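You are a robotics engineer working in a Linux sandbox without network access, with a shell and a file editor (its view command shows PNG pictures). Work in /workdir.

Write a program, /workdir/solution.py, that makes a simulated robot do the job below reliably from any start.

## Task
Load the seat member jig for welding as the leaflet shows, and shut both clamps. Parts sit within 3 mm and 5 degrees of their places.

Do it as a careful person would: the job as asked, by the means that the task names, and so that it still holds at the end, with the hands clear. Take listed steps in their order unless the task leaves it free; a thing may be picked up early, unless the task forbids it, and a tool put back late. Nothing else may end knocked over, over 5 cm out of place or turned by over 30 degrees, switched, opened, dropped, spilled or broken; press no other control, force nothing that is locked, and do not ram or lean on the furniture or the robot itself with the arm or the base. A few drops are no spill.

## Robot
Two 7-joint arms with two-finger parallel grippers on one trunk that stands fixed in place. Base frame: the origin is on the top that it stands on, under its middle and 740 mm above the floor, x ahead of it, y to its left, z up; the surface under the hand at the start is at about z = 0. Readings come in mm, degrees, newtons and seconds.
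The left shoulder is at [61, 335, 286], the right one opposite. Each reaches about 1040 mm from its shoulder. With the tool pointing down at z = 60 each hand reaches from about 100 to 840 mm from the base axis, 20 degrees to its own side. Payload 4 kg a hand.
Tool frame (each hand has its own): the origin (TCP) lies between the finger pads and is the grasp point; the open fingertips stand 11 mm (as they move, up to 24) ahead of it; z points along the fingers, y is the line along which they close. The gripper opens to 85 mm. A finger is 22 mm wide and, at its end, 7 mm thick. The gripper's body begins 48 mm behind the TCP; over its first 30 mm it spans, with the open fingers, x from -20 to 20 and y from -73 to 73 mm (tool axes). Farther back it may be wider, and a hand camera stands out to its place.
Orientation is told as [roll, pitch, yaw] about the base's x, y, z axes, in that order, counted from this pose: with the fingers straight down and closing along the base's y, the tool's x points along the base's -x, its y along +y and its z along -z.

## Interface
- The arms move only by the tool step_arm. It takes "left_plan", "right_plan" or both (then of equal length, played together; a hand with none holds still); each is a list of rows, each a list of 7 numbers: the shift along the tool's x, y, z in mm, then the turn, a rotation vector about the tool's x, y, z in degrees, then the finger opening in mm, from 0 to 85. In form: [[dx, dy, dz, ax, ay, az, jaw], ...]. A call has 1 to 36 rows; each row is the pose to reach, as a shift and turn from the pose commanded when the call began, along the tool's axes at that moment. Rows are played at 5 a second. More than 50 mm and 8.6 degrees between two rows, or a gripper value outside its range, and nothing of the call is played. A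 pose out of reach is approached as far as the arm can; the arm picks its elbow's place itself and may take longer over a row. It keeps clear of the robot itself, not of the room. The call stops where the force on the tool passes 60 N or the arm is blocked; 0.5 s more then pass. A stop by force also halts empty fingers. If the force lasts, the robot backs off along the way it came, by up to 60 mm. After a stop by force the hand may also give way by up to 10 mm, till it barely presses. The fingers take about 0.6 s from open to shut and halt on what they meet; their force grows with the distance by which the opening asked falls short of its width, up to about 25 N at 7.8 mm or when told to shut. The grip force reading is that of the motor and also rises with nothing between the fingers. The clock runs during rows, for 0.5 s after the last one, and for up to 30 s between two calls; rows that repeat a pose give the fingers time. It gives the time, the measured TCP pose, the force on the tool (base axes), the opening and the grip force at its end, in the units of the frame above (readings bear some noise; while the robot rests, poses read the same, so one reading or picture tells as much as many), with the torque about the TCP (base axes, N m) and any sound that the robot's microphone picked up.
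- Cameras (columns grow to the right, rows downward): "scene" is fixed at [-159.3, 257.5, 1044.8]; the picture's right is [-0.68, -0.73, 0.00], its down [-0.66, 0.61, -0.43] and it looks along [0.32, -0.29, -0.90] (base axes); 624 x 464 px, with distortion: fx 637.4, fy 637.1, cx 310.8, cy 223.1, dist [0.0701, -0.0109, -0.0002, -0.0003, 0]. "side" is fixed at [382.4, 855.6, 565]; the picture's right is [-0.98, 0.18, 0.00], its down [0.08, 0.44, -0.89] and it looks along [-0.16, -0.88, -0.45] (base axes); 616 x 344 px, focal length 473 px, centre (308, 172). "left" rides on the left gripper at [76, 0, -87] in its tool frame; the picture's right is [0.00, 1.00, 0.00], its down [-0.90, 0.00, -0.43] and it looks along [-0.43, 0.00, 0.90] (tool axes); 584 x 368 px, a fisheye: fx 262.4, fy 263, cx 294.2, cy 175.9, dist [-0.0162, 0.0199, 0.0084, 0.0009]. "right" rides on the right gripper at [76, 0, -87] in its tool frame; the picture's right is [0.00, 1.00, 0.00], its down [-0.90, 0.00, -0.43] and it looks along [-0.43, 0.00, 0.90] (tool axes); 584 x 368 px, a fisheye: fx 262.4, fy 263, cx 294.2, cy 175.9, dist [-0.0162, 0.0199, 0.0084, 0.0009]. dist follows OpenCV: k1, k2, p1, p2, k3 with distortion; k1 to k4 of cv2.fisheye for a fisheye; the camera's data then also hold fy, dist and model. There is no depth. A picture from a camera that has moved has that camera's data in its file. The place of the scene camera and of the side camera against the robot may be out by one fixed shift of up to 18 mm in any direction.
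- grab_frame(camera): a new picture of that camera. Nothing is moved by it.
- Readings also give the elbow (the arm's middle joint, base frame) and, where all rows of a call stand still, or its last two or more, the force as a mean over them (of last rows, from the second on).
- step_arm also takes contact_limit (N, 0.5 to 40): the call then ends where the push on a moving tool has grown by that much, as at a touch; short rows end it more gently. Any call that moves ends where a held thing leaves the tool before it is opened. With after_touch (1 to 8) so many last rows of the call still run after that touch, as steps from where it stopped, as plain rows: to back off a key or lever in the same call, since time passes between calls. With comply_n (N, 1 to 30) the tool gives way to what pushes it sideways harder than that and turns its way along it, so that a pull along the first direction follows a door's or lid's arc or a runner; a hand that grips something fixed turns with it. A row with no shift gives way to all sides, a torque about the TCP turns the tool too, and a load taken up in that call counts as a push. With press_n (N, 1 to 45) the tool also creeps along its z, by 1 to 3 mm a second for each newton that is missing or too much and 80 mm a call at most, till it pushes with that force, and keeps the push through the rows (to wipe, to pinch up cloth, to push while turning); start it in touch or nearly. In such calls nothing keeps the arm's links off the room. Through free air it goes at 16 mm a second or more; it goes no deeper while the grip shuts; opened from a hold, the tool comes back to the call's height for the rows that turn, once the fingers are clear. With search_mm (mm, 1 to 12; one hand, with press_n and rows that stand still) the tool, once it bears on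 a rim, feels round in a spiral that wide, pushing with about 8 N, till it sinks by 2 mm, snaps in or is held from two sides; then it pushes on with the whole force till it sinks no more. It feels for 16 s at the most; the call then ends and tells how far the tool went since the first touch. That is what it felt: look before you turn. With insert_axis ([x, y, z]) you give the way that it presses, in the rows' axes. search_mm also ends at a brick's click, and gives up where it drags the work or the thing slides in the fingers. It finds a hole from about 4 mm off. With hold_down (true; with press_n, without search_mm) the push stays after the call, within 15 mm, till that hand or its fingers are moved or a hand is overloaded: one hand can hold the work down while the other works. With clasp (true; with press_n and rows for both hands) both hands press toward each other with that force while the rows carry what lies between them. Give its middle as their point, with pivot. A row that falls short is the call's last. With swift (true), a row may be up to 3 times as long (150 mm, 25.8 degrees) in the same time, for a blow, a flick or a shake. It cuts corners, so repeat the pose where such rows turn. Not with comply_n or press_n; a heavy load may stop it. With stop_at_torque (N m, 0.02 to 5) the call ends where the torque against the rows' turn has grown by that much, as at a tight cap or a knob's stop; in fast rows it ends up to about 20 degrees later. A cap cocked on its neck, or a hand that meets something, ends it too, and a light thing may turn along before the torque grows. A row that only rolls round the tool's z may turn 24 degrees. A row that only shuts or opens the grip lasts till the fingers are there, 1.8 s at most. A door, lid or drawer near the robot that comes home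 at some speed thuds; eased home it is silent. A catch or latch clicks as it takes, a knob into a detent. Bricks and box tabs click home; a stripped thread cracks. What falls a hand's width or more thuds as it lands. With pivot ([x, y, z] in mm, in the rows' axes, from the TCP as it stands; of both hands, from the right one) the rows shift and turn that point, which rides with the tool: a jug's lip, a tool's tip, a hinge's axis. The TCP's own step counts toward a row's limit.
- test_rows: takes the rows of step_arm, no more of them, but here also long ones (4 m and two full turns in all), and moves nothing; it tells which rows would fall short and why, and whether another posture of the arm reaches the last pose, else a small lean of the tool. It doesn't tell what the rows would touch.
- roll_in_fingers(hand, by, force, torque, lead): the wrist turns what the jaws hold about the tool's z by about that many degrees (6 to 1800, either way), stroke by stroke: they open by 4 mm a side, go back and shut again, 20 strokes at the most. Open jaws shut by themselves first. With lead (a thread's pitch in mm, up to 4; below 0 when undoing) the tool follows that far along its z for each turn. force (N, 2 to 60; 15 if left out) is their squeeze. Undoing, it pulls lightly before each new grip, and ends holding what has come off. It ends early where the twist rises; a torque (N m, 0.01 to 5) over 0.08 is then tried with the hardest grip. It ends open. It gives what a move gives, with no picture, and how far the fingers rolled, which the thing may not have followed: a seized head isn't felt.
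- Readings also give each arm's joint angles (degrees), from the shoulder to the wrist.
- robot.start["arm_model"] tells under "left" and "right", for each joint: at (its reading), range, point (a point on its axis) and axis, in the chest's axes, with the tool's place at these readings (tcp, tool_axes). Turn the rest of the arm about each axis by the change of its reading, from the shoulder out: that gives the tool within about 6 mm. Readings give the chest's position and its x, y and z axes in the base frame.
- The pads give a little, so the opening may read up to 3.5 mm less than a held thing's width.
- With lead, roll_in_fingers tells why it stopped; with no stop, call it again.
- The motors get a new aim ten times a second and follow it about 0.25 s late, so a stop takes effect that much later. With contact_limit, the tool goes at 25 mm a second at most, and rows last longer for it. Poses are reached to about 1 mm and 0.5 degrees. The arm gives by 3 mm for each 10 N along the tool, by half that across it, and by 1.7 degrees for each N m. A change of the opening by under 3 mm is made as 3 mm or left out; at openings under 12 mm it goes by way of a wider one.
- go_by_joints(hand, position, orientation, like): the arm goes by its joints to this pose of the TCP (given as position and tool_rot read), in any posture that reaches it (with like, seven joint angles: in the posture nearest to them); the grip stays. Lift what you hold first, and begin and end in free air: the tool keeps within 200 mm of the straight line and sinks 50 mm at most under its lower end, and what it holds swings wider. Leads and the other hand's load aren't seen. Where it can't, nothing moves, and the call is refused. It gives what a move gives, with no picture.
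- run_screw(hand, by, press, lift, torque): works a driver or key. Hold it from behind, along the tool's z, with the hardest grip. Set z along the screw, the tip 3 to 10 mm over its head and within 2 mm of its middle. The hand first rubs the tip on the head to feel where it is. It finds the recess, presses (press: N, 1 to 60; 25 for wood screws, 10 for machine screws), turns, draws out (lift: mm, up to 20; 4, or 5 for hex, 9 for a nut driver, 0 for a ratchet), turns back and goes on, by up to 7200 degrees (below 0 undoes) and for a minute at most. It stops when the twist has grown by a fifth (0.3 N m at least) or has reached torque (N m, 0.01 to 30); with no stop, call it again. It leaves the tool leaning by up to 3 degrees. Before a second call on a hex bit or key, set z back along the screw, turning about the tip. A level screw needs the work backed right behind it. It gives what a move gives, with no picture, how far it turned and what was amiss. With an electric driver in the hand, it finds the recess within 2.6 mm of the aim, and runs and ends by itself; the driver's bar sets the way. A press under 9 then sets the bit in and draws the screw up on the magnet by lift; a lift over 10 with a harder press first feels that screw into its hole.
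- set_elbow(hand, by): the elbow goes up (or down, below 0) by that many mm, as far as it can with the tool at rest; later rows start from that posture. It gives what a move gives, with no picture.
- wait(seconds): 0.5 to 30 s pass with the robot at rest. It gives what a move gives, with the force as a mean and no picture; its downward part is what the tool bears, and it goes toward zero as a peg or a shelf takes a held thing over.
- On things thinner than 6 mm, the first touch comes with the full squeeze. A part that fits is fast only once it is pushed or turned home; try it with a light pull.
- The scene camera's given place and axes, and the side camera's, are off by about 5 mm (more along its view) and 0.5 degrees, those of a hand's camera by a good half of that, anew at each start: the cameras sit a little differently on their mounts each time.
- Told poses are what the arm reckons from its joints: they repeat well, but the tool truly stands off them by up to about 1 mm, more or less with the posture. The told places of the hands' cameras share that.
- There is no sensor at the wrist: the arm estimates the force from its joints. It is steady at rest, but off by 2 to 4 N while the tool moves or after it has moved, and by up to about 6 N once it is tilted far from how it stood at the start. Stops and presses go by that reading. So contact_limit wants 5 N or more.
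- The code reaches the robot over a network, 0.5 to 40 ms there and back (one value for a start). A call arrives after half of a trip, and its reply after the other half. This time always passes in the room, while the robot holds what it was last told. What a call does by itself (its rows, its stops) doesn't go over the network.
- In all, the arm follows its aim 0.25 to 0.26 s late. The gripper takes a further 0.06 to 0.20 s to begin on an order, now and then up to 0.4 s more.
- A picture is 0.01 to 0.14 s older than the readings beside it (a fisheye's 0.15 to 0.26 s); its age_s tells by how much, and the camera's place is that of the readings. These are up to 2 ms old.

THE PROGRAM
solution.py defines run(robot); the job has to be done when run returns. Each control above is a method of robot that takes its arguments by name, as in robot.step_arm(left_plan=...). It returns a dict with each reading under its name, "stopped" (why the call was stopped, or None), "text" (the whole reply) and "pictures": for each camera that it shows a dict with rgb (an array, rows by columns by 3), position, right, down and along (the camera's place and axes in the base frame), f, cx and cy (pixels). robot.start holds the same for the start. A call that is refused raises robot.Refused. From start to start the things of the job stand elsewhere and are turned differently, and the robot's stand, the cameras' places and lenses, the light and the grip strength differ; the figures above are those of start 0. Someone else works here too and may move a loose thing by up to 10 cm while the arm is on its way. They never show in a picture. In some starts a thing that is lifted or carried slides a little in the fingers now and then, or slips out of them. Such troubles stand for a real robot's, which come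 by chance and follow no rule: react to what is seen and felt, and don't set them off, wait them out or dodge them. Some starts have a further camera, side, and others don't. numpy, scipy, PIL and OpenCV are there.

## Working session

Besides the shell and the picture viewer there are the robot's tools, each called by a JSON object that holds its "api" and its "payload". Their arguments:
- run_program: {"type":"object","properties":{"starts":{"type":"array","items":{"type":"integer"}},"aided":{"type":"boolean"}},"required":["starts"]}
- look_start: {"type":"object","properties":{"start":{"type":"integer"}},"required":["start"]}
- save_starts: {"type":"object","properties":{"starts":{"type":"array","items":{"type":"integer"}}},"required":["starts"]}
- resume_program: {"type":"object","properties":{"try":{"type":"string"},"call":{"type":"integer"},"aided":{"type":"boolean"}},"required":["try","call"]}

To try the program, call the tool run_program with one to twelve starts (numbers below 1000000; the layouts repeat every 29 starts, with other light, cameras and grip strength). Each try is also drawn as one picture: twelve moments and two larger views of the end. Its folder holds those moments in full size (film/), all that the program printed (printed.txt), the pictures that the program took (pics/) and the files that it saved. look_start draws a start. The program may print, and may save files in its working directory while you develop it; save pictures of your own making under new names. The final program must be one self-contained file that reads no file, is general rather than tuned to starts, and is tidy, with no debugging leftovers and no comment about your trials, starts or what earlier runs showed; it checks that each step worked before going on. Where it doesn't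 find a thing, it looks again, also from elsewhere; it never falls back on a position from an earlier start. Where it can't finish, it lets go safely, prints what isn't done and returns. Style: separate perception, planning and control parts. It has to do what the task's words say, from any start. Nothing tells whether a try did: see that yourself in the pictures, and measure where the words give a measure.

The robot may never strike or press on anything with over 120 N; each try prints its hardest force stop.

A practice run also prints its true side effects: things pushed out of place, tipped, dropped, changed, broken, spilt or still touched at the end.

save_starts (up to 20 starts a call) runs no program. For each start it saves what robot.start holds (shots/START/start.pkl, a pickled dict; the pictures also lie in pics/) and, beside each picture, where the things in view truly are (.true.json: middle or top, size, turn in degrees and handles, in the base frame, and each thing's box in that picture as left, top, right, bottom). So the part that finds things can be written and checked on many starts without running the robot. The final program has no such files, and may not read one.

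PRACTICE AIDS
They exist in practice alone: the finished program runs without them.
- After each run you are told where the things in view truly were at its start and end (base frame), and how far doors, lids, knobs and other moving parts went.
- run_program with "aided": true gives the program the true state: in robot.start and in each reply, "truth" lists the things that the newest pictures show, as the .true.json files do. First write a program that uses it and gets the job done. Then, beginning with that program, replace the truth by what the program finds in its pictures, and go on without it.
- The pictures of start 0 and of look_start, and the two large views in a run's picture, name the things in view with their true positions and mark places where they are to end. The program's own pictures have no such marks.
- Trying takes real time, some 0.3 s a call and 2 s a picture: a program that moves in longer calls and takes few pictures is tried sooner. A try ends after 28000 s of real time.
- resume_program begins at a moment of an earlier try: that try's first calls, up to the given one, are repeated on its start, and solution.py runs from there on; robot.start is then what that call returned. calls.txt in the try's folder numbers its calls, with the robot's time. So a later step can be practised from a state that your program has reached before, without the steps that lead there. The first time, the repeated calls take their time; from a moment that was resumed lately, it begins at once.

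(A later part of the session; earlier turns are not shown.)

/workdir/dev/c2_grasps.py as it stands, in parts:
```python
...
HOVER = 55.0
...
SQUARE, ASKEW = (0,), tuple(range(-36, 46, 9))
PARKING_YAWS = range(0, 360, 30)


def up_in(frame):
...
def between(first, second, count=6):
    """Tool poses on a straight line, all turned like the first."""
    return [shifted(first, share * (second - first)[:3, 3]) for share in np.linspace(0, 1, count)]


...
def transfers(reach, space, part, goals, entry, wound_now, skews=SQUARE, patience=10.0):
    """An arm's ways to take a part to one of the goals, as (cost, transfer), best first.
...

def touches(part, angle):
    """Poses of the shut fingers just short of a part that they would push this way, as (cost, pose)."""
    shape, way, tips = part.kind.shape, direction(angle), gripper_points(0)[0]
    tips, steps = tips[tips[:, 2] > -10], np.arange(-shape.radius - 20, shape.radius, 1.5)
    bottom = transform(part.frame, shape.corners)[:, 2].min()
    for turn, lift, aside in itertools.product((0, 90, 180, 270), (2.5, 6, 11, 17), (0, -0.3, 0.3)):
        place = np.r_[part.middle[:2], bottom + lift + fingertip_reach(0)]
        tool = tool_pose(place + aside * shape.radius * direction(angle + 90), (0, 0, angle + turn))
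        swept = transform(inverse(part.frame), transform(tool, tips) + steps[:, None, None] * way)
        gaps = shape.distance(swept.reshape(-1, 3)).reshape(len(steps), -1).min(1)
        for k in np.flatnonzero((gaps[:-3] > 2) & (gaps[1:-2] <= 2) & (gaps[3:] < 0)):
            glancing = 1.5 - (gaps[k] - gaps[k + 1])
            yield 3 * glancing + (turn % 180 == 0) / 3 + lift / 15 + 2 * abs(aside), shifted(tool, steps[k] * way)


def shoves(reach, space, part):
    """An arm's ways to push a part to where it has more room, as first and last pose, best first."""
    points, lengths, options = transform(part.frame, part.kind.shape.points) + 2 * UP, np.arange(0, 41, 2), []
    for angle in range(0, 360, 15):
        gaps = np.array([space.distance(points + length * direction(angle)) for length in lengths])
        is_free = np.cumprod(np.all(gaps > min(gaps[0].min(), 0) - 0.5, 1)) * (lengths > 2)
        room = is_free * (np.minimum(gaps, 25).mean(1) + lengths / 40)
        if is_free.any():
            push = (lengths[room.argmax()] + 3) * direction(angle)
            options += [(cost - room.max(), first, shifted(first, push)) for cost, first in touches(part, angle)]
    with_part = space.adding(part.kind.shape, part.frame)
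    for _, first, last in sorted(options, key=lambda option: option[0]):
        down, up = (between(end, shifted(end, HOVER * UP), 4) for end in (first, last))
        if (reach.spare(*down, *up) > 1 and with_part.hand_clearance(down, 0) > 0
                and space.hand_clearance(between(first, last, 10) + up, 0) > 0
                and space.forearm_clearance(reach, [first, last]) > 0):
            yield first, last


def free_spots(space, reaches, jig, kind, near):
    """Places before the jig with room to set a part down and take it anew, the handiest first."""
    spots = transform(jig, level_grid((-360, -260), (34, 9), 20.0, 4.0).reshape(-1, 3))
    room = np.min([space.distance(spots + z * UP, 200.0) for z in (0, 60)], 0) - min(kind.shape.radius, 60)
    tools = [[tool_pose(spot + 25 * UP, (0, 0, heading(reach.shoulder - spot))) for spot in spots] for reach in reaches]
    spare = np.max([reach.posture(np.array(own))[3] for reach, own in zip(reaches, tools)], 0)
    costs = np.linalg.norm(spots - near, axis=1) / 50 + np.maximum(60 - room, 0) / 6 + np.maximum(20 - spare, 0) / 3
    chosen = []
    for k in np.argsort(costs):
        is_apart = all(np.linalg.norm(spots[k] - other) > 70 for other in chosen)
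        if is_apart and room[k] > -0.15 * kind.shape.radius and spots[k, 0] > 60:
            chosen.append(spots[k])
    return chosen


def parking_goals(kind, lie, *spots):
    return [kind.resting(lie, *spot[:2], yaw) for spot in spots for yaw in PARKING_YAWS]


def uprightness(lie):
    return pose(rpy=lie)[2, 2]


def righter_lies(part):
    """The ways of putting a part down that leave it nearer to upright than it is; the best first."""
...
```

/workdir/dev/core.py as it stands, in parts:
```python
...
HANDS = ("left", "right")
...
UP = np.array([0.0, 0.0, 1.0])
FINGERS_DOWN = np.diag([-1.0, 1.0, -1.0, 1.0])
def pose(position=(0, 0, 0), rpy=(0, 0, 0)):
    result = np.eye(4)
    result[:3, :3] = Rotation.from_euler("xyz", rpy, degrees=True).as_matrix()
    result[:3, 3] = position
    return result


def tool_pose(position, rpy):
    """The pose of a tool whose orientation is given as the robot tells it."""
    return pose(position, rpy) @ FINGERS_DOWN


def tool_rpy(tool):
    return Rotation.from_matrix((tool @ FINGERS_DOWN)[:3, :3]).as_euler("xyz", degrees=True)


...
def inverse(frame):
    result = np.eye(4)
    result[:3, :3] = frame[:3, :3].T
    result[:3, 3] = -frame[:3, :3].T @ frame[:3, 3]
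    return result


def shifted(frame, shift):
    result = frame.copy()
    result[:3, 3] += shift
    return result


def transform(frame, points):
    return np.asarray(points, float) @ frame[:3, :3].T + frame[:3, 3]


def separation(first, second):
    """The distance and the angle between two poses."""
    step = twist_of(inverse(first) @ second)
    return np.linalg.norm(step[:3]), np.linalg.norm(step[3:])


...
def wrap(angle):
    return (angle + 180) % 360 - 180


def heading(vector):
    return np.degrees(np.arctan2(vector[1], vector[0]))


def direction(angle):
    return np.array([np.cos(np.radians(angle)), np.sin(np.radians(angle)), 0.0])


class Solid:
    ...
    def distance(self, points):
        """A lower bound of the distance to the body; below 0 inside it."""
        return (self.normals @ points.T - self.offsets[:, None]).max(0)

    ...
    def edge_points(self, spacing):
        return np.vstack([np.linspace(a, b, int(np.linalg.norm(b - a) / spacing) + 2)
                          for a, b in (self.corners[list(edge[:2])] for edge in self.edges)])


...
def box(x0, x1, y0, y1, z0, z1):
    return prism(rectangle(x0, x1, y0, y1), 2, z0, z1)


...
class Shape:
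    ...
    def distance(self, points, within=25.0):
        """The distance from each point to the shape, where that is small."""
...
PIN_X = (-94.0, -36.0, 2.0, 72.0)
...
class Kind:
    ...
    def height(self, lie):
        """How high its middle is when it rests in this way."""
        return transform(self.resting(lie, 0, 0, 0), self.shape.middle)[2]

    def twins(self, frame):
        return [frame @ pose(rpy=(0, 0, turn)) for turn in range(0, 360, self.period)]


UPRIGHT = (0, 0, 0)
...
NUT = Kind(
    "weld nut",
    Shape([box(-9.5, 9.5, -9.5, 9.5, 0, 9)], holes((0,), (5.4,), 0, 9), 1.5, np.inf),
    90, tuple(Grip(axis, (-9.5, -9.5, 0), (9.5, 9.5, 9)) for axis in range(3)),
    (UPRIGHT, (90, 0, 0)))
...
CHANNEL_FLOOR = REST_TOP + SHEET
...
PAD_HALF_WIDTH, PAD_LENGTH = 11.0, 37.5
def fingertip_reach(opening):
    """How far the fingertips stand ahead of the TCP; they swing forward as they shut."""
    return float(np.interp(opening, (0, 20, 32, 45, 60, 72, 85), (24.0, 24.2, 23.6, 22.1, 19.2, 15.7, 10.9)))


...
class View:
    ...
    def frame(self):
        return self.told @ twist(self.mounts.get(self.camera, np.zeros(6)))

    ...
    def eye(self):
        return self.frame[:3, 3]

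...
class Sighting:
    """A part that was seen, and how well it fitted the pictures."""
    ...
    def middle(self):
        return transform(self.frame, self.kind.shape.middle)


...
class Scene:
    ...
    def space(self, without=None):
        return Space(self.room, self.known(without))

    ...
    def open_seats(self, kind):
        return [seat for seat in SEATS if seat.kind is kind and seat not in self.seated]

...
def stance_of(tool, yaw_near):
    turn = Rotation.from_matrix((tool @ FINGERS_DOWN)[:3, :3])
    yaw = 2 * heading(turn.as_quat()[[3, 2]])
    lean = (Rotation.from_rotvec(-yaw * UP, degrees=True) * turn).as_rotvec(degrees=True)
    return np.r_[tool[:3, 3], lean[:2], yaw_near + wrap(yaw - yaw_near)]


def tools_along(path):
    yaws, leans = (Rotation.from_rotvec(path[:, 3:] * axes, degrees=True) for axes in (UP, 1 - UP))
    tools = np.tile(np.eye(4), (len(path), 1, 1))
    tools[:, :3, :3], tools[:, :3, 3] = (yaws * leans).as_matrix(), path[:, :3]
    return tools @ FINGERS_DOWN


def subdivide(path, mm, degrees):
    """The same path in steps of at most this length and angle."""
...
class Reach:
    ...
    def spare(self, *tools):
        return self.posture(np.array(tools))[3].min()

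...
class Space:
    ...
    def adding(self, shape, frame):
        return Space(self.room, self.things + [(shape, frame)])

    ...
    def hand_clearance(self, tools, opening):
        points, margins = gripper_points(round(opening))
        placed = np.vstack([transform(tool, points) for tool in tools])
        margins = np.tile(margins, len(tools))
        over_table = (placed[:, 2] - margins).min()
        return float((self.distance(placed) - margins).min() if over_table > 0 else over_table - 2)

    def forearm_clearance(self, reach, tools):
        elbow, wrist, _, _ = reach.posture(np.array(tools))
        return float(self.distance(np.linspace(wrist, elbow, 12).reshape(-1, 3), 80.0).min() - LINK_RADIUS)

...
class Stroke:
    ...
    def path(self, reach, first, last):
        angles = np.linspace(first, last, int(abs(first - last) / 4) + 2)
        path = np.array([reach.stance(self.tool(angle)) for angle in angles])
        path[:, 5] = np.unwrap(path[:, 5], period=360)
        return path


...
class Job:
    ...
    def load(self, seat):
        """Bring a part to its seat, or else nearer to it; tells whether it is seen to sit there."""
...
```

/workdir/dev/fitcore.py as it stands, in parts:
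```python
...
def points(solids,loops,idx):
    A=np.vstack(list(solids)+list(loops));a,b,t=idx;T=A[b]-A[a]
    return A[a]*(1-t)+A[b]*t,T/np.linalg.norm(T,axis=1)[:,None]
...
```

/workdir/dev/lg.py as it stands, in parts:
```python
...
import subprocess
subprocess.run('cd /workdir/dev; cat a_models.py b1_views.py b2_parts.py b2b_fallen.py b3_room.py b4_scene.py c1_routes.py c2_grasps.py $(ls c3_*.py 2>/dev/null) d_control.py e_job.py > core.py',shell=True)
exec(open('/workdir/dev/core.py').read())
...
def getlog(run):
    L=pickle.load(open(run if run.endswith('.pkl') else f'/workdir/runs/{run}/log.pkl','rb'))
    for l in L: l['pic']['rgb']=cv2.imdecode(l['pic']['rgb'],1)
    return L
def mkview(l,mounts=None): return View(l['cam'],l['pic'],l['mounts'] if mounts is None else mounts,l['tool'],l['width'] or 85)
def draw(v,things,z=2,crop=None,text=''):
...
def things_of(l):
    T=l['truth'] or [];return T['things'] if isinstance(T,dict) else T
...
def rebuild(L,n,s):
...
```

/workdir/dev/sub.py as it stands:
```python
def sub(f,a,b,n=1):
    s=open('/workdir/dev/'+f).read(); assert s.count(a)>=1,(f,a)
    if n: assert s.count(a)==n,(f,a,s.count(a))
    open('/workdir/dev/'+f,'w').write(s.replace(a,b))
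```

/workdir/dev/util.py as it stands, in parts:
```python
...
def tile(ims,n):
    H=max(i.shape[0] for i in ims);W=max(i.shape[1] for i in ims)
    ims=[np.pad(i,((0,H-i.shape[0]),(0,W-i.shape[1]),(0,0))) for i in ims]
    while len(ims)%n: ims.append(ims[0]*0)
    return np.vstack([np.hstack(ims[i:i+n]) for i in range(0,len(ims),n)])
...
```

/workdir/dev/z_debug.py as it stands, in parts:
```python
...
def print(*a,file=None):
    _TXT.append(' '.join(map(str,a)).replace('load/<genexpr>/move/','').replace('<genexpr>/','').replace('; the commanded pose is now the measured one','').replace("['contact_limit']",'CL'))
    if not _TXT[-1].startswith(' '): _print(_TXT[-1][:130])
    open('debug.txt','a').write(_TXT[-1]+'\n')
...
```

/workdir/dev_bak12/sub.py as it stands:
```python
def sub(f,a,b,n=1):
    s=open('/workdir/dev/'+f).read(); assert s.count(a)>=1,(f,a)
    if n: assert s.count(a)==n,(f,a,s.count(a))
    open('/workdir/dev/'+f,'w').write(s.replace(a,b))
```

```bash
cd /workdir; cat dev/crop.py; cat > dev/t63.py <<'E'
from lg import *
L=getlog('033_start132');ims=[]
for n in (34,35,36,37,38,39):
    l=L[n];v=mkview(l);c=transform(l['jig'],(-24,-6,44))
    ims.append(draw(v,[],8,(c,300,260),f'#{n}'))
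cv2.imwrite('/workdir/pics/a.png',tile(ims,3))
print([t for t in L[37]['truth'] if 'nut' in t['name']])
E
cd dev; python t63.py
```

```text
import sys;sys.path.insert(0,'/workdir/dev')
from lg import *
# usage: crop.py ZOOM HALF RUN:n,n,n ...
z=float(sys.argv[1]);h=int(sys.argv[2]);ims=[]
for a in sys.argv[3:]:
    run,ns=a.split(':');L=getlog(run)
    for n in map(int,ns.split(',')):
        l=L[n];v=mkview(l);th=[]
        if 'seen' in l: th.append((KIND[l['kind']].shape,l['seen']))
        if 'held1' in l: th.append((KIND[l['kind']].shape,l['tool']@l['held1']))
        c=transform(th[0][1],th[0][0].middle) if th else transform(l['tool'],(0,0,30))
        ims.append(draw(v,th,z,(c,h,h),text=f"{run[-3:]} #{n}"))
cv2.imwrite('/workdir/pics/a.png',tile(ims,max(1,int(1700/(2*h)))))
[{'name': 'large weld nut', 'centre': [271.0, 17.0, 43.0], 'size': [19.0, 19.0, 10.0], 'yaw': -28.0, 'tilt': 180, 'foot_top_z': [39.0, 48.0]}, {'name': 'large weld nut', 'centre': [285.0, 36.0, 43.0], 'size': [19.0, 19.0, 10.0], 'yaw': -1.0, 'tilt': 0, 'foot_top_z': [39.0, 48.0]}]
```

View /workdir/pics/a.png

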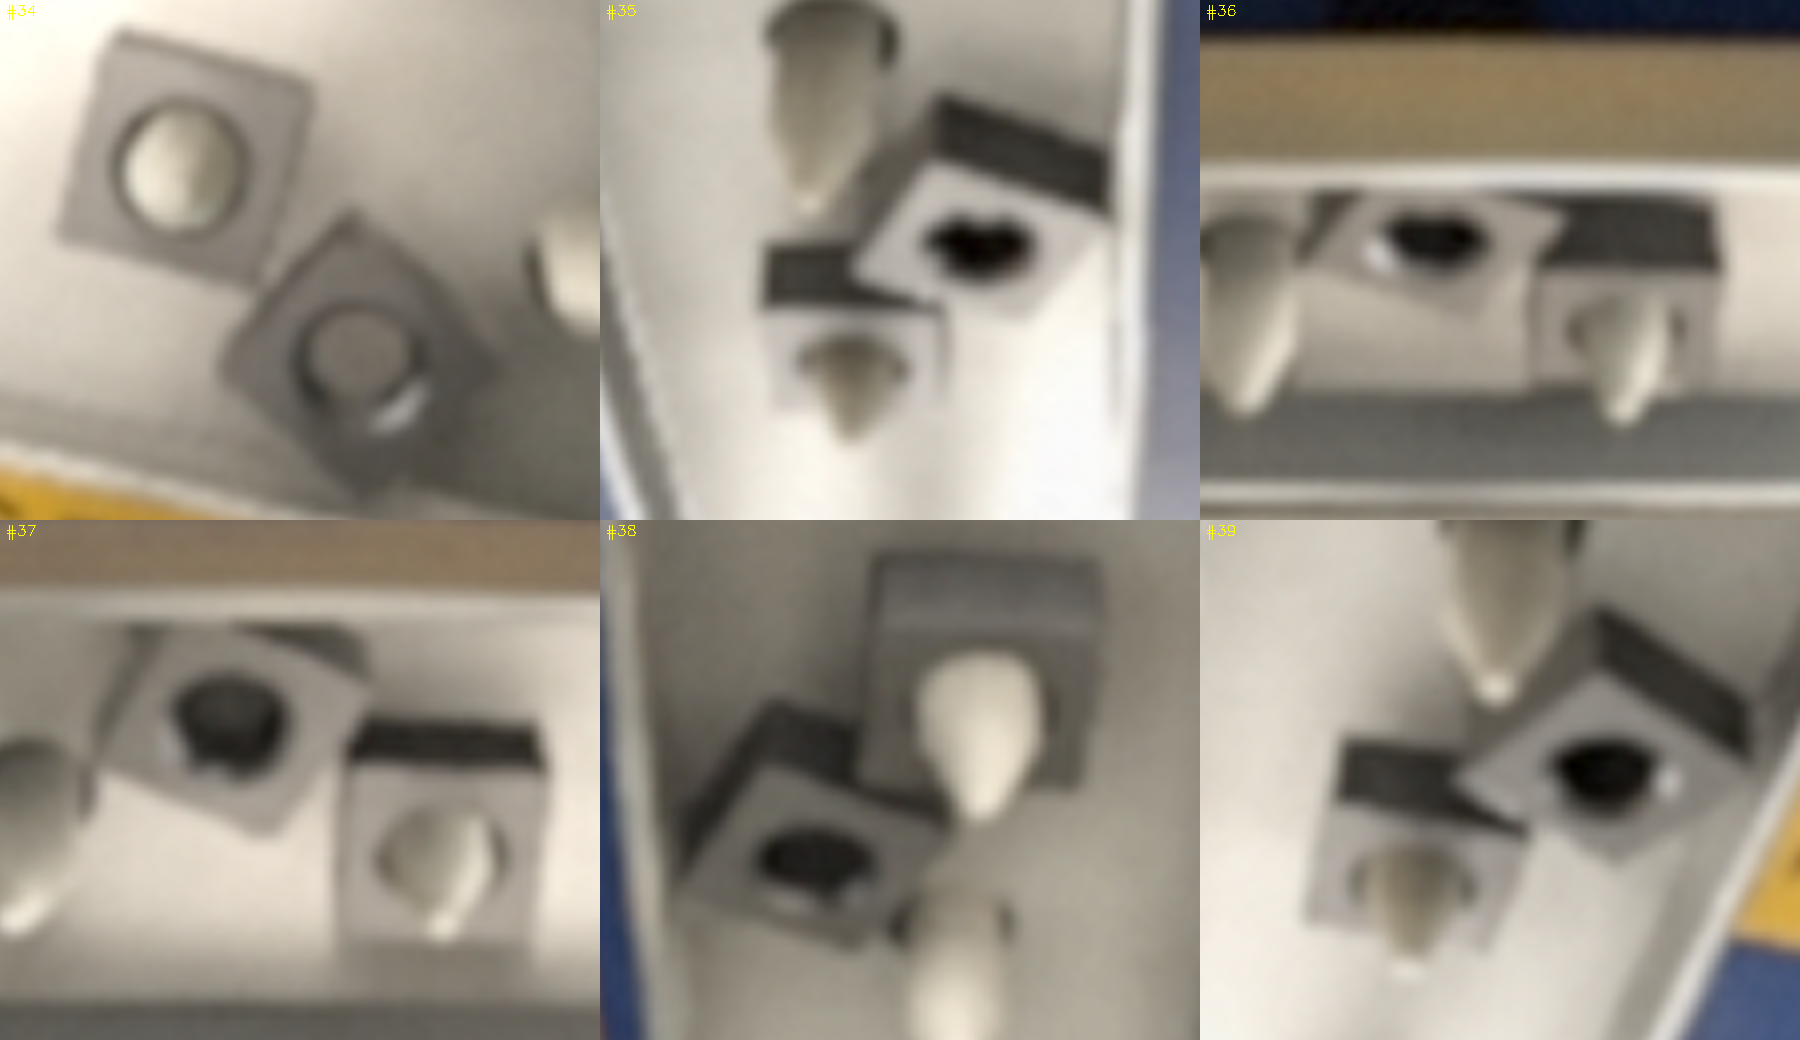

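```bash
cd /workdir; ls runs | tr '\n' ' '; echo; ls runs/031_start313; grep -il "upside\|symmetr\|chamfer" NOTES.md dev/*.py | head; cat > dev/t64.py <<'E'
from lg import *
import glob
for d in sorted(glob.glob('/workdir/runs/0[12]*/log.pkl')+glob.glob('/workdir/runs/033*/log.pkl')):
    try: L=pickle.load(open(d,'rb'))
    except Exception as e: print(d,e);continue
    hits=[(n,t['centre'],t['tilt']) for n,l in enumerate(L) for t in things_of(l) if 'nut' in t['name'] and t.get('tilt',0)>150] if L and 'truth' in L[0] else []
    if hits: print(d.split('/')[-2],len(L),len(hits),hits[0],hits[-1])
E
cd dev; python t64.py
```

```text
004_start0 005_start1 006_start1 007_start0 007_start1 008_start12 008_start13 008_start2 008_start21 008_start25 008_start28 008_start3 008_start4 009_start1 010_start1 011_start13 011_start2 012_start3 012_start5 012_start6 012_start7 012_start8 012_start9 013_start1 013_start10 013_start11 013_start12 013_start14 013_start15 013_start16 013_start17 013_start18 013_start2 013_start4 013_start7 014_start0 014_start19 014_start2 014_start20 014_start21 014_start22 014_start23 014_start24 014_start25 014_start26 014_start27 014_start28 015_start30 015_start33 015_start34 015_start37 015_start38 015_start39 015_start41 015_start44 015_start45 015_start47 015_start48 015_start52 016_start30 017_start0 017_start10 017_start20 017_start21 017_start28 017_start33 018_start0 019_start0 020_start0 020_start101 020_start102 020_start103 020_start104 020_start105 020_start106 020_start107 020_start108 020_start109 021_start101 021_start102 021_start103 021_start107 021_start108 021_start109 021_start110 021_start111 022_start200 022_start201 022_start202 022_start203 022_start204 022_start205 022_start206 022_start207 022_start208 022_start209 022_start210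 022_start211 023_start111 024_start111 025_start111 026_start101 026_start102 026_start103 026_start104 026_start105 026_start106 026_start107 026_start108 026_start109 026_start110 026_start111 026_start112 027_start103 027_start105 027_start107 027_start108 027_start111 027_start112 028_start112 029_start120 029_start121 029_start124 029_start125 030_start299 030_start300 030_start301 030_start302 030_start303 030_start304 030_start305 030_start306 030_start307 030_start308 030_start309 030_start310 031_start311 031_start312 031_start313 031_start314 031_start315 031_start316 031_start317 031_start318 031_start319 031_start320 031_start321 031_start322 032_start315 032_start321 032_start322 033_start130 033_start131 033_start132 033_start133 033_start134 033_start135 033_start136 033_start137 
calls.txt
film
film.png
pics
printed.txt
solution.py
NOTES.md
015_start34 45 19 (26, [442.0, 435.0, 43.0], 180) (44, [442.0, 435.0, 43.0], 180)
015_start45 26 4 (22, [109.0, 26.0, 5.0], 180) (25, [109.0, 26.0, 5.0], 180)
017_start0 56 3 (49, [196.0, 107.0, 5.0], 180) (51, [285.0, -14.0, 43.0], 179)
017_start21 72 50 (22, [222.0, 120.0, 5.0], 180) (71, [284.0, -102.0, 43.0], 180)
017_start28 77 71 (22, [183.0, 124.0, 5.0], 180) (76, [285.0, 36.0, 43.0], 180)
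020_start101 103 42 (45, [110.0, 148.0, 5.0], 180) (98, [285.0, -102.0, 43.0], 180)
020_start105 113 12 (19, [406.0, 108.0, 5.0], 180) (30, [406.0, 109.0, 5.0], 180)
020_start107 95 21 (74, [492.0, 273.0, 18.0], 180) (94, [410.0, 388.0, 43.0], 180)
026_start101 110 69 (35, [203.0, 126.0, 5.0], 180) (109, [285.0, -64.0, 43.0], 180)
026_start110 80 54 (26, [401.0, 314.0, 21.0], 180) (79, [436.0, 414.0, 43.0], 180)
027_start108 77 55 (22, [134.0, 38.0, 5.0], 180) (76, [285.0, -102.0, 43.0], 180)
027_start111 66 31 (35, [146.0, -37.0, 5.0], 180) (65, [285.0, -102.0, 43.0], 180)
027_start112 81 57 (24, [431.0, 84.0, 5.0], 180) (80, [436.0, 415.0, 43.0], 180)
033_start130 118 7 (51, [52.0, 211.0, 5.0], 180) (57, [52.0, 211.0, 5.0], 180)
033_start131 120 155 (26, [559.0, 264.0, 5.0], 180) (119, [410.0, 388.0, 43.0], 180)
033_start132 254 225 (29, [271.0, 17.0, 43.0], 180) (253, [271.0, 17.0, 43.0], 180)
```

```bash
cd /workdir; ls pics | head -80; for d in runs/022_* runs/030_* ; do echo $d $(grep -c "nut has left" $d/debug.txt); done | awk '$2>0'; grep -c "nut has left" runs/031_*/printed.txt; cat runs/031_start313/printed.txt
```

```text
a.png
b.png
m.png
m2.png
runs/031_start311/printed.txt:0
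runs/031_start312/printed.txt:0
runs/031_start313/printed.txt:0
runs/031_start314/printed.txt:0
runs/031_start315/printed.txt:0
runs/031_start316/printed.txt:0
runs/031_start317/printed.txt:0
runs/031_start318/printed.txt:0
runs/031_start319/printed.txt:0
runs/031_start320/printed.txt:0
runs/031_start321/printed.txt:0
runs/031_start322/printed.txt:0
lifting the weld nut was stopped
the left hand was stopped on its way: stopped in row 7 (left hand): the held thing left the tool; the commanded pose is now the measured one
the angle bracket is no longer where it was
the left hand was stopped on its way: stopped in row 5 (left hand): the held thing left the tool; the commanded pose is now the measured one
The jig is loaded and both clamps are shut.
```

```bash
cd /workdir; cat > dev/t65.py <<'E'
from lg import *
ims={0:[],180:[]}
for run in ('017_start28','026_start101','027_start112','033_start131','027_start108','027_start111'):
    L=getlog(run);got={0:[],180:[]}
    for n,l in enumerate(L):
        if l['cam'] not in HANDS: continue
        v=mkview(l)
        for t in things_of(l):
            if 'nut' in t['name'] and t['centre'][2]<8 and (t.get('tilt',0)<5 or t['tilt']>175):
                c=np.array(t['centre'],float);d=np.linalg.norm(v.eye-c)
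                got[0 if t.get('tilt',0)<5 else 180].append((d,n,c))
    for k in got:
        for d,n,c in sorted(got[k],key=lambda x:x[0])[:3]:
            ims[k].append(draw(mkview(L[n]),[],d/22,(c,145,145),f'{run[-3:]} #{n} {k} d{d:.0f}'))
cv2.imwrite('/workdir/pics/a.png',tile(ims[0][:18]+ims[180][:18],6))
print(len(ims[0]),len(ims[180]))
E
cd dev; python t65.py
```

```text
18 18
```

View /workdir/pics/a.png

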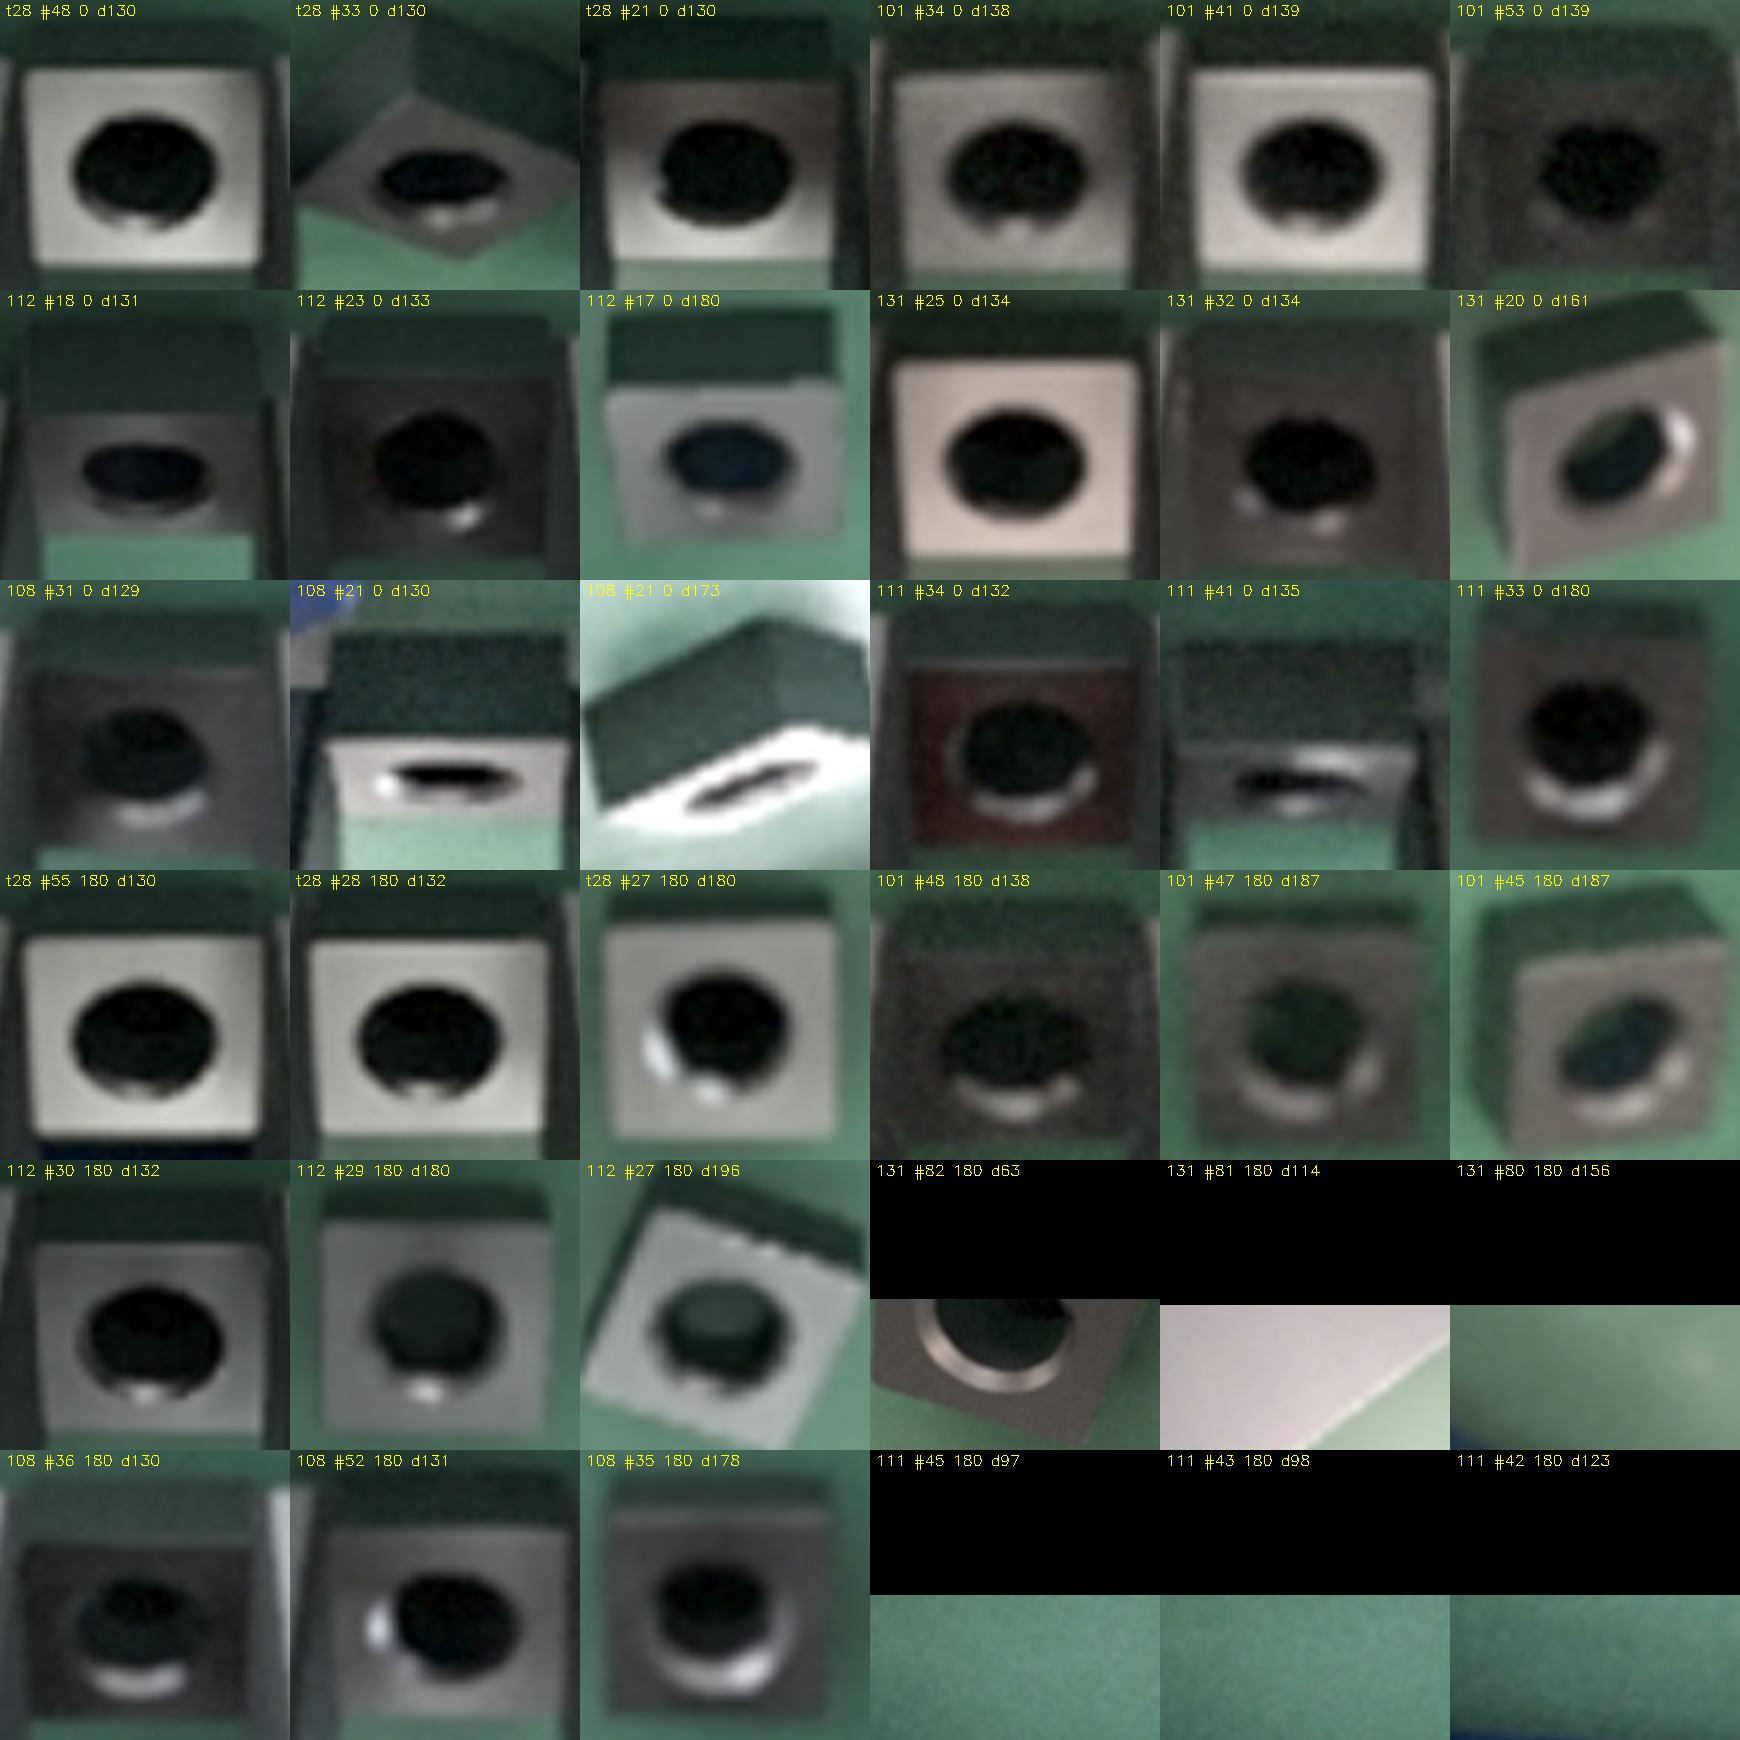

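```bash
cd /workdir; cat > /tmp/ed.py <<'E'
import sys;sys.path.insert(0,'/workdir/dev')
from sub import sub
sub('c2_grasps.py','''    with_part = space.adding(part.kind.shape, part.frame)
    for _, first, last in sorted(options, key=lambda option: option[0]):
        down, up = (between(end, shifted(end, HOVER * UP), 4) for end in (first, last))
        if (reach.spare(*down, *up) > 1 and with_part.hand_clearance(down, 0) > 0
                and space.hand_clearance(between(first, last, 10) + up, 0) > 0
                and space.forearm_clearance(reach, [first, last]) > 0):
            yield first, last
''','''    with_part = space.adding(part.kind.shape, part.frame)
    for _, first, last in sorted(options, key=lambda option: option[0]):
        if can_stroke(reach, space, first, last) and with_part.hand_clearance(column(first), 0) > 0:
            yield first, last


def roomier_places(space, nut):
    """Where a flat nut can be slid to have more room for fingers, as (room, move in the base frame), best first."""
    level = shifted(pose(nut.middle, (0, 0, heading(nut.frame[:3, 0]))), -nut.kind.height(UPRIGHT) * UP)
    body = transform(level, nut.kind.shape.points[::3]) + 2 * UP
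    pad = box(-PAD_HALF_WIDTH, PAD_HALF_WIDTH, 13, 22, 8, 20).edge_points(3.0)
    pads = [transform(level @ pose(rpy=(0, 0, turn)), np.vstack([pad, pad * (1, -1, 1)])) for turn in (0, 90)]
    gap = lambda points, move: space.distance(transform(move, points)).min()
    room = lambda move: min(4.0, max(gap(points, move) for points in pads))
    least, options = min(gap(body, np.eye(4)), 0) - 2.5, []
    for x, y, turn in itertools.product(range(-36, 37, 3), range(-36, 37, 3), range(-42, 43, 14)):
        way = [level @ pose((share * x, share * y, 0), (0, 0, share * turn)) @ inverse(level) for share in (1, .75, .5, .25)]
        if gap(body, way[0]) > 0 and room(way[0]) > -1 and all(gap(body, move) > least for move in way[1:]):
            options.append((room(way[0]) - np.hypot(x, y) / 12 - abs(turn) / 40, way[0]))
    return [move for _, move in sorted(options, key=lambda option: -option[0])]


def drags(reach, space, part):
    """An arm's ways to press on a flat nut and slide it to where it has more room, as first and last pose."""
    if part.kind is NUT and abs(part.frame[2, 2]) > 0.97:
        top = part.middle + (NUT.height(UPRIGHT) + fingertip_reach(0)) * UP
        tools = [tool_pose(top + aside * direction(angle), (0, 0, yaw)) for aside, angle in
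                 ((0, 0), *itertools.product((3, 6), range(0, 360, 45))) for yaw in range(0, 360, 15)]
        tools = [tool for tool in tools if space.hand_clearance([tool], 0) > 0]
        for move, first in itertools.product(roomier_places(space, part)[:20], tools):
            if can_stroke(reach, space, first, move @ first):
                yield first, move @ first
''')
sub('c2_grasps.py','''def touches(part, angle):''','''def column(tool):
    return between(tool, shifted(tool, HOVER * UP), 4)


def can_stroke(reach, space, first, last):
    """Whether the shut hand can come down to one pose, go over to another and rise again."""
    start = stance_of(first, 0)
    tools = [*column(first), *tools_along(np.linspace(start, stance_of(last, start[5]), 10)), *column(last)]
    return (reach.spare(*tools) > 1 and space.hand_clearance(tools, 0) > 0
            and space.forearm_clearance(reach, [first, last]) > 0)


def touches(part, angle):''')
E
python /tmp/ed.py; cat > dev/t66.py <<'E'
from lg import *
for run,n,s in (('033_start132',40,132),('027_start107',None,107)):
    L=getlog(run)
    if n is None: n=next(k for k,l in enumerate(L) if l['loose'] and any(kk=='weld nut' and f[2,3]>30 for kk,f in l['loose']))
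    sc,reaches=rebuild(L,n,s)
    part=next(p for p in sc.loose if p.kind is NUT and p.middle[2]>30);sp=sc.space(part)
    J=inverse(sc.jig);d=lambda f:(transform(J@f,NUT.shape.middle).round(1),round(heading((J@f)[:3,0])))
    print(run,n,d(part.frame),list(s.name for s in sc.seated))
    t=time.process_time();mv=roomier_places(sp,part);print(len(mv),time.process_time()-t)
    for m in mv[:6]:
        p=Sighting(NUT,m@part.frame,1)
        print('  ',d(p.frame),[next((round(c,1) for c,_ in transfers(r,sp,p,NUT.twins(sc.jig@sc.open_seats(NUT)[0].place),19,0.0,patience=2)),None) for r in reaches.values()])
    for h,r in reaches.items():
        t=time.process_time()
        for a,b in itertools.islice(drags(r,sp,part),3): print(h,(J@a)[:3,3],tool_rpy(J@a)[2].round(),(J@b)[:3,3],tool_rpy(J@b)[2].round())
        print(time.process_time()-t)
E
cd dev; python t66.py
```

```text
033_start132 40 (array([-17.1, -13.8,  43.2]), -26) ['the channel', 'the first weld nut']
476 4.660514626
   (array([-19.3, -52.7,  43.2]), -26) [np.float64(7.0), np.float64(7.3)]
   (array([-13.3,   1. ,  43.2]), 2) [None, None]
   (array([-12.6, -52.6,  43.2]), -26) [np.float64(7.1), np.float64(7.4)]
   (array([-14. , -48.6,  43.2]), -12) [np.float64(5.6), np.float64(5.8)]
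   (array([-20.7, -48.7,  43.2]), -12) [np.float64(5.6), np.float64(5.7)]
   (array([-16.6, -54. ,  43.2]), -26) [np.float64(5.7), np.float64(6.0)]
left [-17.15  -7.77  71.72] 75.0 [-16.14   6.33  71.72] 103.0
8.880341378999999
right [-17.15  -7.77  71.72] 75.0 [-16.14   6.33  71.72] 103.0
8.825464786999998
027_start107 30 (array([-56.9, -10.9,  41.7]), -93) ['the channel']
617 5.308911263999999
   (array([-57.3, -19.9,  41.7]), -93) [np.float64(17.6), None]
   (array([-53.3,   0.9,  41.7]), -93) [None, None]
   (array([-64.1, -34.6,  41.7]), -93) [np.float64(12.2), np.float64(25.7)]
   (array([-56.3,   1.1,  41.7]), -93) [None, None]
   (array([-67.1, -34.4,  41.7]), -93) [np.float64(11.2), np.float64(24.7)]
   (array([-61.1, -34.7,  41.7]), -93) [np.float64(13.2), None]
left [-56.87  -4.9   70.22] 90.0 [-57.32 -13.89  70.22] 90.0
left [-56.87  -4.9   70.22] -90.0 [-57.32 -13.89  70.22] -90.0
left [-56.87 -10.9   70.22] -0.0 [-53.28   0.93  70.22] -0.0
6.341603355000004
7.081274303000001
```

```bash
cd /workdir; cat > /tmp/ed.py <<'E'
import sys,re;sys.path.insert(0,'/workdir/dev')
from sub import sub
s=open('/workdir/dev/c2_grasps.py').read()
a=s.index('def roomier_places');b=s.index('def free_spots')
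s=s[:a]+'''def nut_tracks(space, nut, jig):
    """Paths on the channel's floor, in the jig's frame, that lead a nut to where fingers get round it; the best first.

    A path goes straight there, or along the wall and past the pins.
    """
    x, y, _ = transform(inverse(jig), nut.middle)
    yaw, lane = wrap(4 * heading((inverse(jig) @ nut.frame)[:3, 0])) / 4, np.copysign(NUT_LANE, y)
    stances = lambda *places: np.array([(x, y, CHANNEL_FLOOR, 0, 0, yaw) for x, y, yaw in places])
    body, options = transform(FINGERS_DOWN, NUT.shape.points + 2 * UP), []
    for end, turn in itertools.product(range(-120, 121, 3), range(-45, 46, 15)):
        pinches = stances((end, 0, turn), (end, 0, turn + 90)) + (0, 0, fingertip_reach(19) + 3, 0, 0, 0)
        room = max(space.hand_clearance([pinch], 31) for pinch in jig @ tools_along(pinches))
        for via in ((), ((x, lane, 0), (end, lane, 0))) if room > 0 else ():
            track = stances((x, y, yaw), *via, (end, 0, turn))
            options.append((abs(np.diff(track, axis=0)).sum() / 25 - min(room, 4), track))
    for _, track in sorted(options, key=lambda option: option[0]):
        gaps = [space.distance(transform(frame, body)).min() for frame in jig @ tools_along(subdivide(track, 3, 8))]
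        if min(gaps) > min(gaps[0], 0) - 1.5:
            yield track


def drags(reach, space, part, jig):
    """An arm's ways to press on a nut that lies flat in the channel and slide it, as tool poses, best first.

    Where the fingers can't stay on it all along its track, they take it a part of the way.
    """
    _, y, z = transform(inverse(jig), part.middle)
    if part.kind is NUT and abs(part.frame[2, 2]) > 0.97 and abs(y) < 20 and 0 < z - CHANNEL_FLOOR < 8:
        offsets = sorted(itertools.product((0, -4, 4), (0, -1.5, 1.5, -3, 3, -6, 6)), key=np.linalg.norm)
        presses = [pose((*offset, -NUT.shape.high[2] - fingertip_reach(0)), (0, 0, yaw))
                   for offset in offsets for yaw in range(0, 360, 15)]
        for track in itertools.islice(nut_tracks(space, part, jig), 3):
            for count, press in itertools.product(range(len(track), 1, -1), presses):
                tools = jig @ tools_along(track[:count]) @ press
                if sum(separation(tools[0], tools[-1])) > 8 and can_stroke(reach, space, tools):
                    yield tools


'''+s[b:]
a=s.index('def can_stroke');b=s.index('def touches')
s=s[:a]+'''def path_through(tools, yaw_near):
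    path = [stance_of(tools[0], yaw_near)]
    for tool in tools[1:]:
        path.append(stance_of(tool, path[-1][5]))
    return np.array(path)


def can_stroke(reach, space, tools):
    """Whether the shut hand can come down to the first of these poses, go through them and rise again."""
    if space.hand_clearance(tools, 0) < 0:
        return False
    passed = [*column(tools[0]), *tools_along(subdivide(path_through(tools, 0), 3, 8)), *column(tools[-1])]
    return reach.spare(*passed) > 1 and space.hand_clearance(passed, 0) > 0 and space.forearm_clearance(reach, tools) > 0


'''+s[b:]
open('/workdir/dev/c2_grasps.py','w').write(s)
sub('c2_grasps.py','can_stroke(reach, space, first, last) and','can_stroke(reach, space, [first, last]) and')
sub('c2_grasps.py','PARKING_YAWS = range(0, 360, 30)\n','PARKING_YAWS = range(0, 360, 30)\nNUT_LANE = 16.0\n')
E
python /tmp/ed.py; cat > dev/t66.py <<'E'
from lg import *
for run,n,s in (('033_start132',40,132),('027_start107',None,107)):
    L=getlog(run)
    if n is None: n=next(k for k,l in enumerate(L) if l['loose'] and any(kk=='weld nut' and f[2,3]>30 for kk,f in l['loose']))
    sc,reaches=rebuild(L,n,s)
    part=next(p for p in sc.loose if p.kind is NUT and p.middle[2]>30);sp=sc.space(part)
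    J=inverse(sc.jig);d=lambda f:(transform(J@f,NUT.shape.middle).round(1),round(heading((J@f)[:3,0])))
    print(run,n,d(part.frame),list(s.name for s in sc.seated))
    t=time.process_time();mv=list(itertools.islice(nut_tracks(sp,part,sc.jig),3));print(len(mv),time.process_time()-t)
    for m in mv[:6]:
        p=Sighting(NUT,sc.jig@tools_along(m)[-1]@FINGERS_DOWN,1)
        print('  ',m[:,[0,1,5]].round().tolist(),[next((round(c,1) for c,_ in transfers(r,sp,p,NUT.twins(sc.jig@sc.open_seats(NUT)[0].place),19,0.0,patience=2)),None) for r in reaches.values()])
    for h,r in reaches.items():
        t=time.process_time()
        for T in itertools.islice(drags(r,sp,part,sc.jig),3): print(h,[((J@a)[:3,3].round(1).tolist(),tool_rpy(J@a)[2].round()) for a in T])
        print(time.process_time()-t)
E
cd dev; python t66.py
```

```text
033_start132 40 (array([-17.1, -13.8,  43.2]), -26) ['the channel', 'the first weld nut']
3 4.397777717
   [[-17.0, -14.0, -26.0], [-17.0, -16.0, 0.0], [36.0, -16.0, 0.0], [36.0, 0.0, 0.0]] [np.float64(9.2), np.float64(9.2)]
   [[-17.0, -14.0, -26.0], [-17.0, -16.0, 0.0], [27.0, -16.0, 0.0], [27.0, 0.0, -45.0]] [np.float64(9.5), np.float64(9.5)]
   [[-17.0, -14.0, -26.0], [-17.0, -16.0, 0.0], [27.0, -16.0, 0.0], [27.0, 0.0, 45.0]] [np.float64(9.5), np.float64(9.5)]
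left [([-15.8, -11.1, 71.7], np.float64(-116.0)), ([-17.1, -13.0, 71.7], np.float64(-90.0))]
left [([-15.8, -11.1, 71.7], np.float64(64.0)), ([-17.1, -13.0, 71.7], np.float64(90.0))]
left [([-12.9, -14.2, 71.7], np.float64(169.0)), ([-13.1, -14.5, 71.7], np.float64(-165.0))]
3.9281458479999998
right [([-15.8, -11.1, 71.7], np.float64(-116.0)), ([-17.1, -13.0, 71.7], np.float64(-90.0))]
right [([-15.8, -11.1, 71.7], np.float64(64.0)), ([-17.1, -13.0, 71.7], np.float64(90.0))]
right [([-12.9, -14.2, 71.7], np.float64(169.0)), ([-13.1, -14.5, 71.7], np.float64(-165.0))]
3.8793728519999995
027_start107 30 (array([-56.9, -10.9,  41.7]), -93) ['the channel']
3 2.604807743000002
   [[-57.0, -11.0, -3.0], [-63.0, 0.0, -45.0]] [np.float64(9.6), None]
   [[-57.0, -11.0, -3.0], [-66.0, 0.0, -45.0]] [np.float64(9.6), None]
   [[-57.0, -11.0, -3.0], [-63.0, 0.0, 45.0]] [np.float64(9.6), None]
left [([-56.9, -10.9, 71.7], np.float64(-63.0)), ([-63.0, -0.0, 71.7], np.float64(-105.0))]
left [([-56.9, -10.9, 71.7], np.float64(-78.0)), ([-63.0, -0.0, 71.7], np.float64(-120.0))]
left [([-56.9, -10.9, 71.7], np.float64(-93.0)), ([-63.0, -0.0, 71.7], np.float64(-135.0))]
1.7566784419999983
4.344767794999999
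```

```bash
cd /workdir; cat > dev/t67.py <<'E'
from lg import *
L=getlog('033_start132');sc,reaches=rebuild(L,40,132);del L
seated0=dict(sc.seated);J=inverse(sc.jig);rng=np.random.default_rng(int(sys.argv[1]))
others=[p for p in sc.loose if not(p.kind is NUT and p.middle[2]>30)]
d=lambda f:(*transform(J@f,NUT.shape.middle).round()[:2].tolist(),round(wrap(4*heading((J@f)[:3,0]))/4))
def grippable(sp,p):
    return any(next(transfers(r,sp,p,NUT.twins(sc.jig@sc.open_seats(NUT)[0].place),19,0.0,patience=2),None) for r in reaches.values())
for case in range(int(sys.argv[2])):
    two=case%2==0
    sc.seated={s:v for s,v in seated0.items() if two or s.kind is not NUT};sc.loose=list(others);sp=sc.space()
    while 1:
        f=sc.jig@pose((rng.uniform(-100,50),rng.uniform(-17,17),CHANNEL_FLOOR),(0,0,rng.uniform(0,90)))
        if case==0: f=sc.jig@pose((-17,-16,CHANNEL_FLOOR))
        if sp.distance(transform(f,NUT.shape.points+1*UP)).min()>-0.1 and np.min([np.hypot(*(transform(J@f,(0,0,0))[:2]-(x,0))) for x in PIN_X])>10: break
    out=[];t=time.process_time()
    for k in range(5):
        p=Sighting(NUT,f,1);out.append(d(f))
        if grippable(sp,p): out.append('OK');break
        T=next(itertools.chain(*(drags(r,sp,p,sc.jig) for r in reaches.values())),None)
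        if T is None: out.append('STUCK');break
        f=T[-1]@inverse(T[0])@f@pose((*rng.normal(0,.5,2),0),(0,0,rng.normal(0,2)))
    print(two,out,round(time.process_time()-t),flush=True)
E
cd dev; timeout 560 python t67.py 0 40
```

```text
True [(-17.0, -16.0, 0), 'OK'] 1
False [(40.0, 11.0, 0), 'OK'] 2
True [(-74.0, 12.0, -41), 'STUCK'] 14
False [(-55.0, -3.0, 3), (-62.0, 0.0, -44), 'OK'] 3
True [(47.0, 6.0, -31), (39.0, -0.0, 45), 'OK'] 2
False [(34.0, -9.0, -34), 'OK'] 1
True [(-64.0, 13.0, 5), 'STUCK'] 15
False [(-50.0, -12.0, 41), (-62.0, -0.0, 44), 'OK'] 2
True [(42.0, -1.0, -22), 'OK'] 1
False [(40.0, -13.0, -24), 'OK'] 1
True [(39.0, 16.0, 1), 'OK'] 1
False [(23.0, -1.0, 21), (36.0, 0.0, 0), 'OK'] 2
True [(33.0, -9.0, 11), 'OK'] 0
False [(-57.0, 3.0, -40), 'OK'] 0
True [(21.0, 2.0, 26), (27.0, 1.0, 45), 'OK'] 2
False [(44.0, -4.0, -40), 'OK'] 0
True [(-11.0, 12.0, 13), 'STUCK'] 20
False [(23.0, -3.0, -15), (36.0, -0.0, 2), 'OK'] 3
True [(42.0, -13.0, -12), 'OK'] 2
False [(-54.0, -8.0, -12), (-63.0, 0.0, 42), 'OK'] 4
True [(49.0, -6.0, 16), (36.0, 0.0, 1), 'OK'] 3
False [(29.0, -9.0, 13), (36.0, -1.0, 1), 'OK'] 3
True [(-13.0, -10.0, -43), 'STUCK'] 20
False [(-21.0, -14.0, -2), (36.0, 1.0, -1), 'OK'] 6
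True [(47.0, 3.0, 29), (39.0, 0.0, 44), 'OK'] 2
False [(-13.0, 3.0, -3), (36.0, 0.0, 0), 'OK'] 4
True [(37.0, 9.0, -8), 'OK'] 1
False [(-81.0, -14.0, 6), (-68.0, 1.0, 41), 'OK'] 4
True [(-75.0, 6.0, 29), 'STUCK'] 14
False [(-70.0, 10.0, 44), (-69.0, -1.0, 41), 'OK'] 2
True [(20.0, -1.0, -17), (36.0, 1.0, 2), 'OK'] 3
False [(20.0, -6.0, -18), (35.0, -0.0, -1), 'OK'] 3
True [(47.0, 12.0, 38), (39.0, -1.0, 45), 'OK'] 2
False [(30.0, 7.0, 26), 'OK'] 1
True [(24.0, 1.0, -17), (36.0, -2.0, 0), 'OK'] 3
False [(29.0, 2.0, 44), 'OK'] 0
True [(-70.0, 0.0, 2), 'STUCK'] 14
False [(-75.0, 13.0, -19), (-68.0, -0.0, -44), 'OK'] 3
True [(-63.0, 3.0, 35), 'STUCK'] 13
False [(49.0, 14.0, 14), (35.0, -0.0, 0), 'OK'] 4
```

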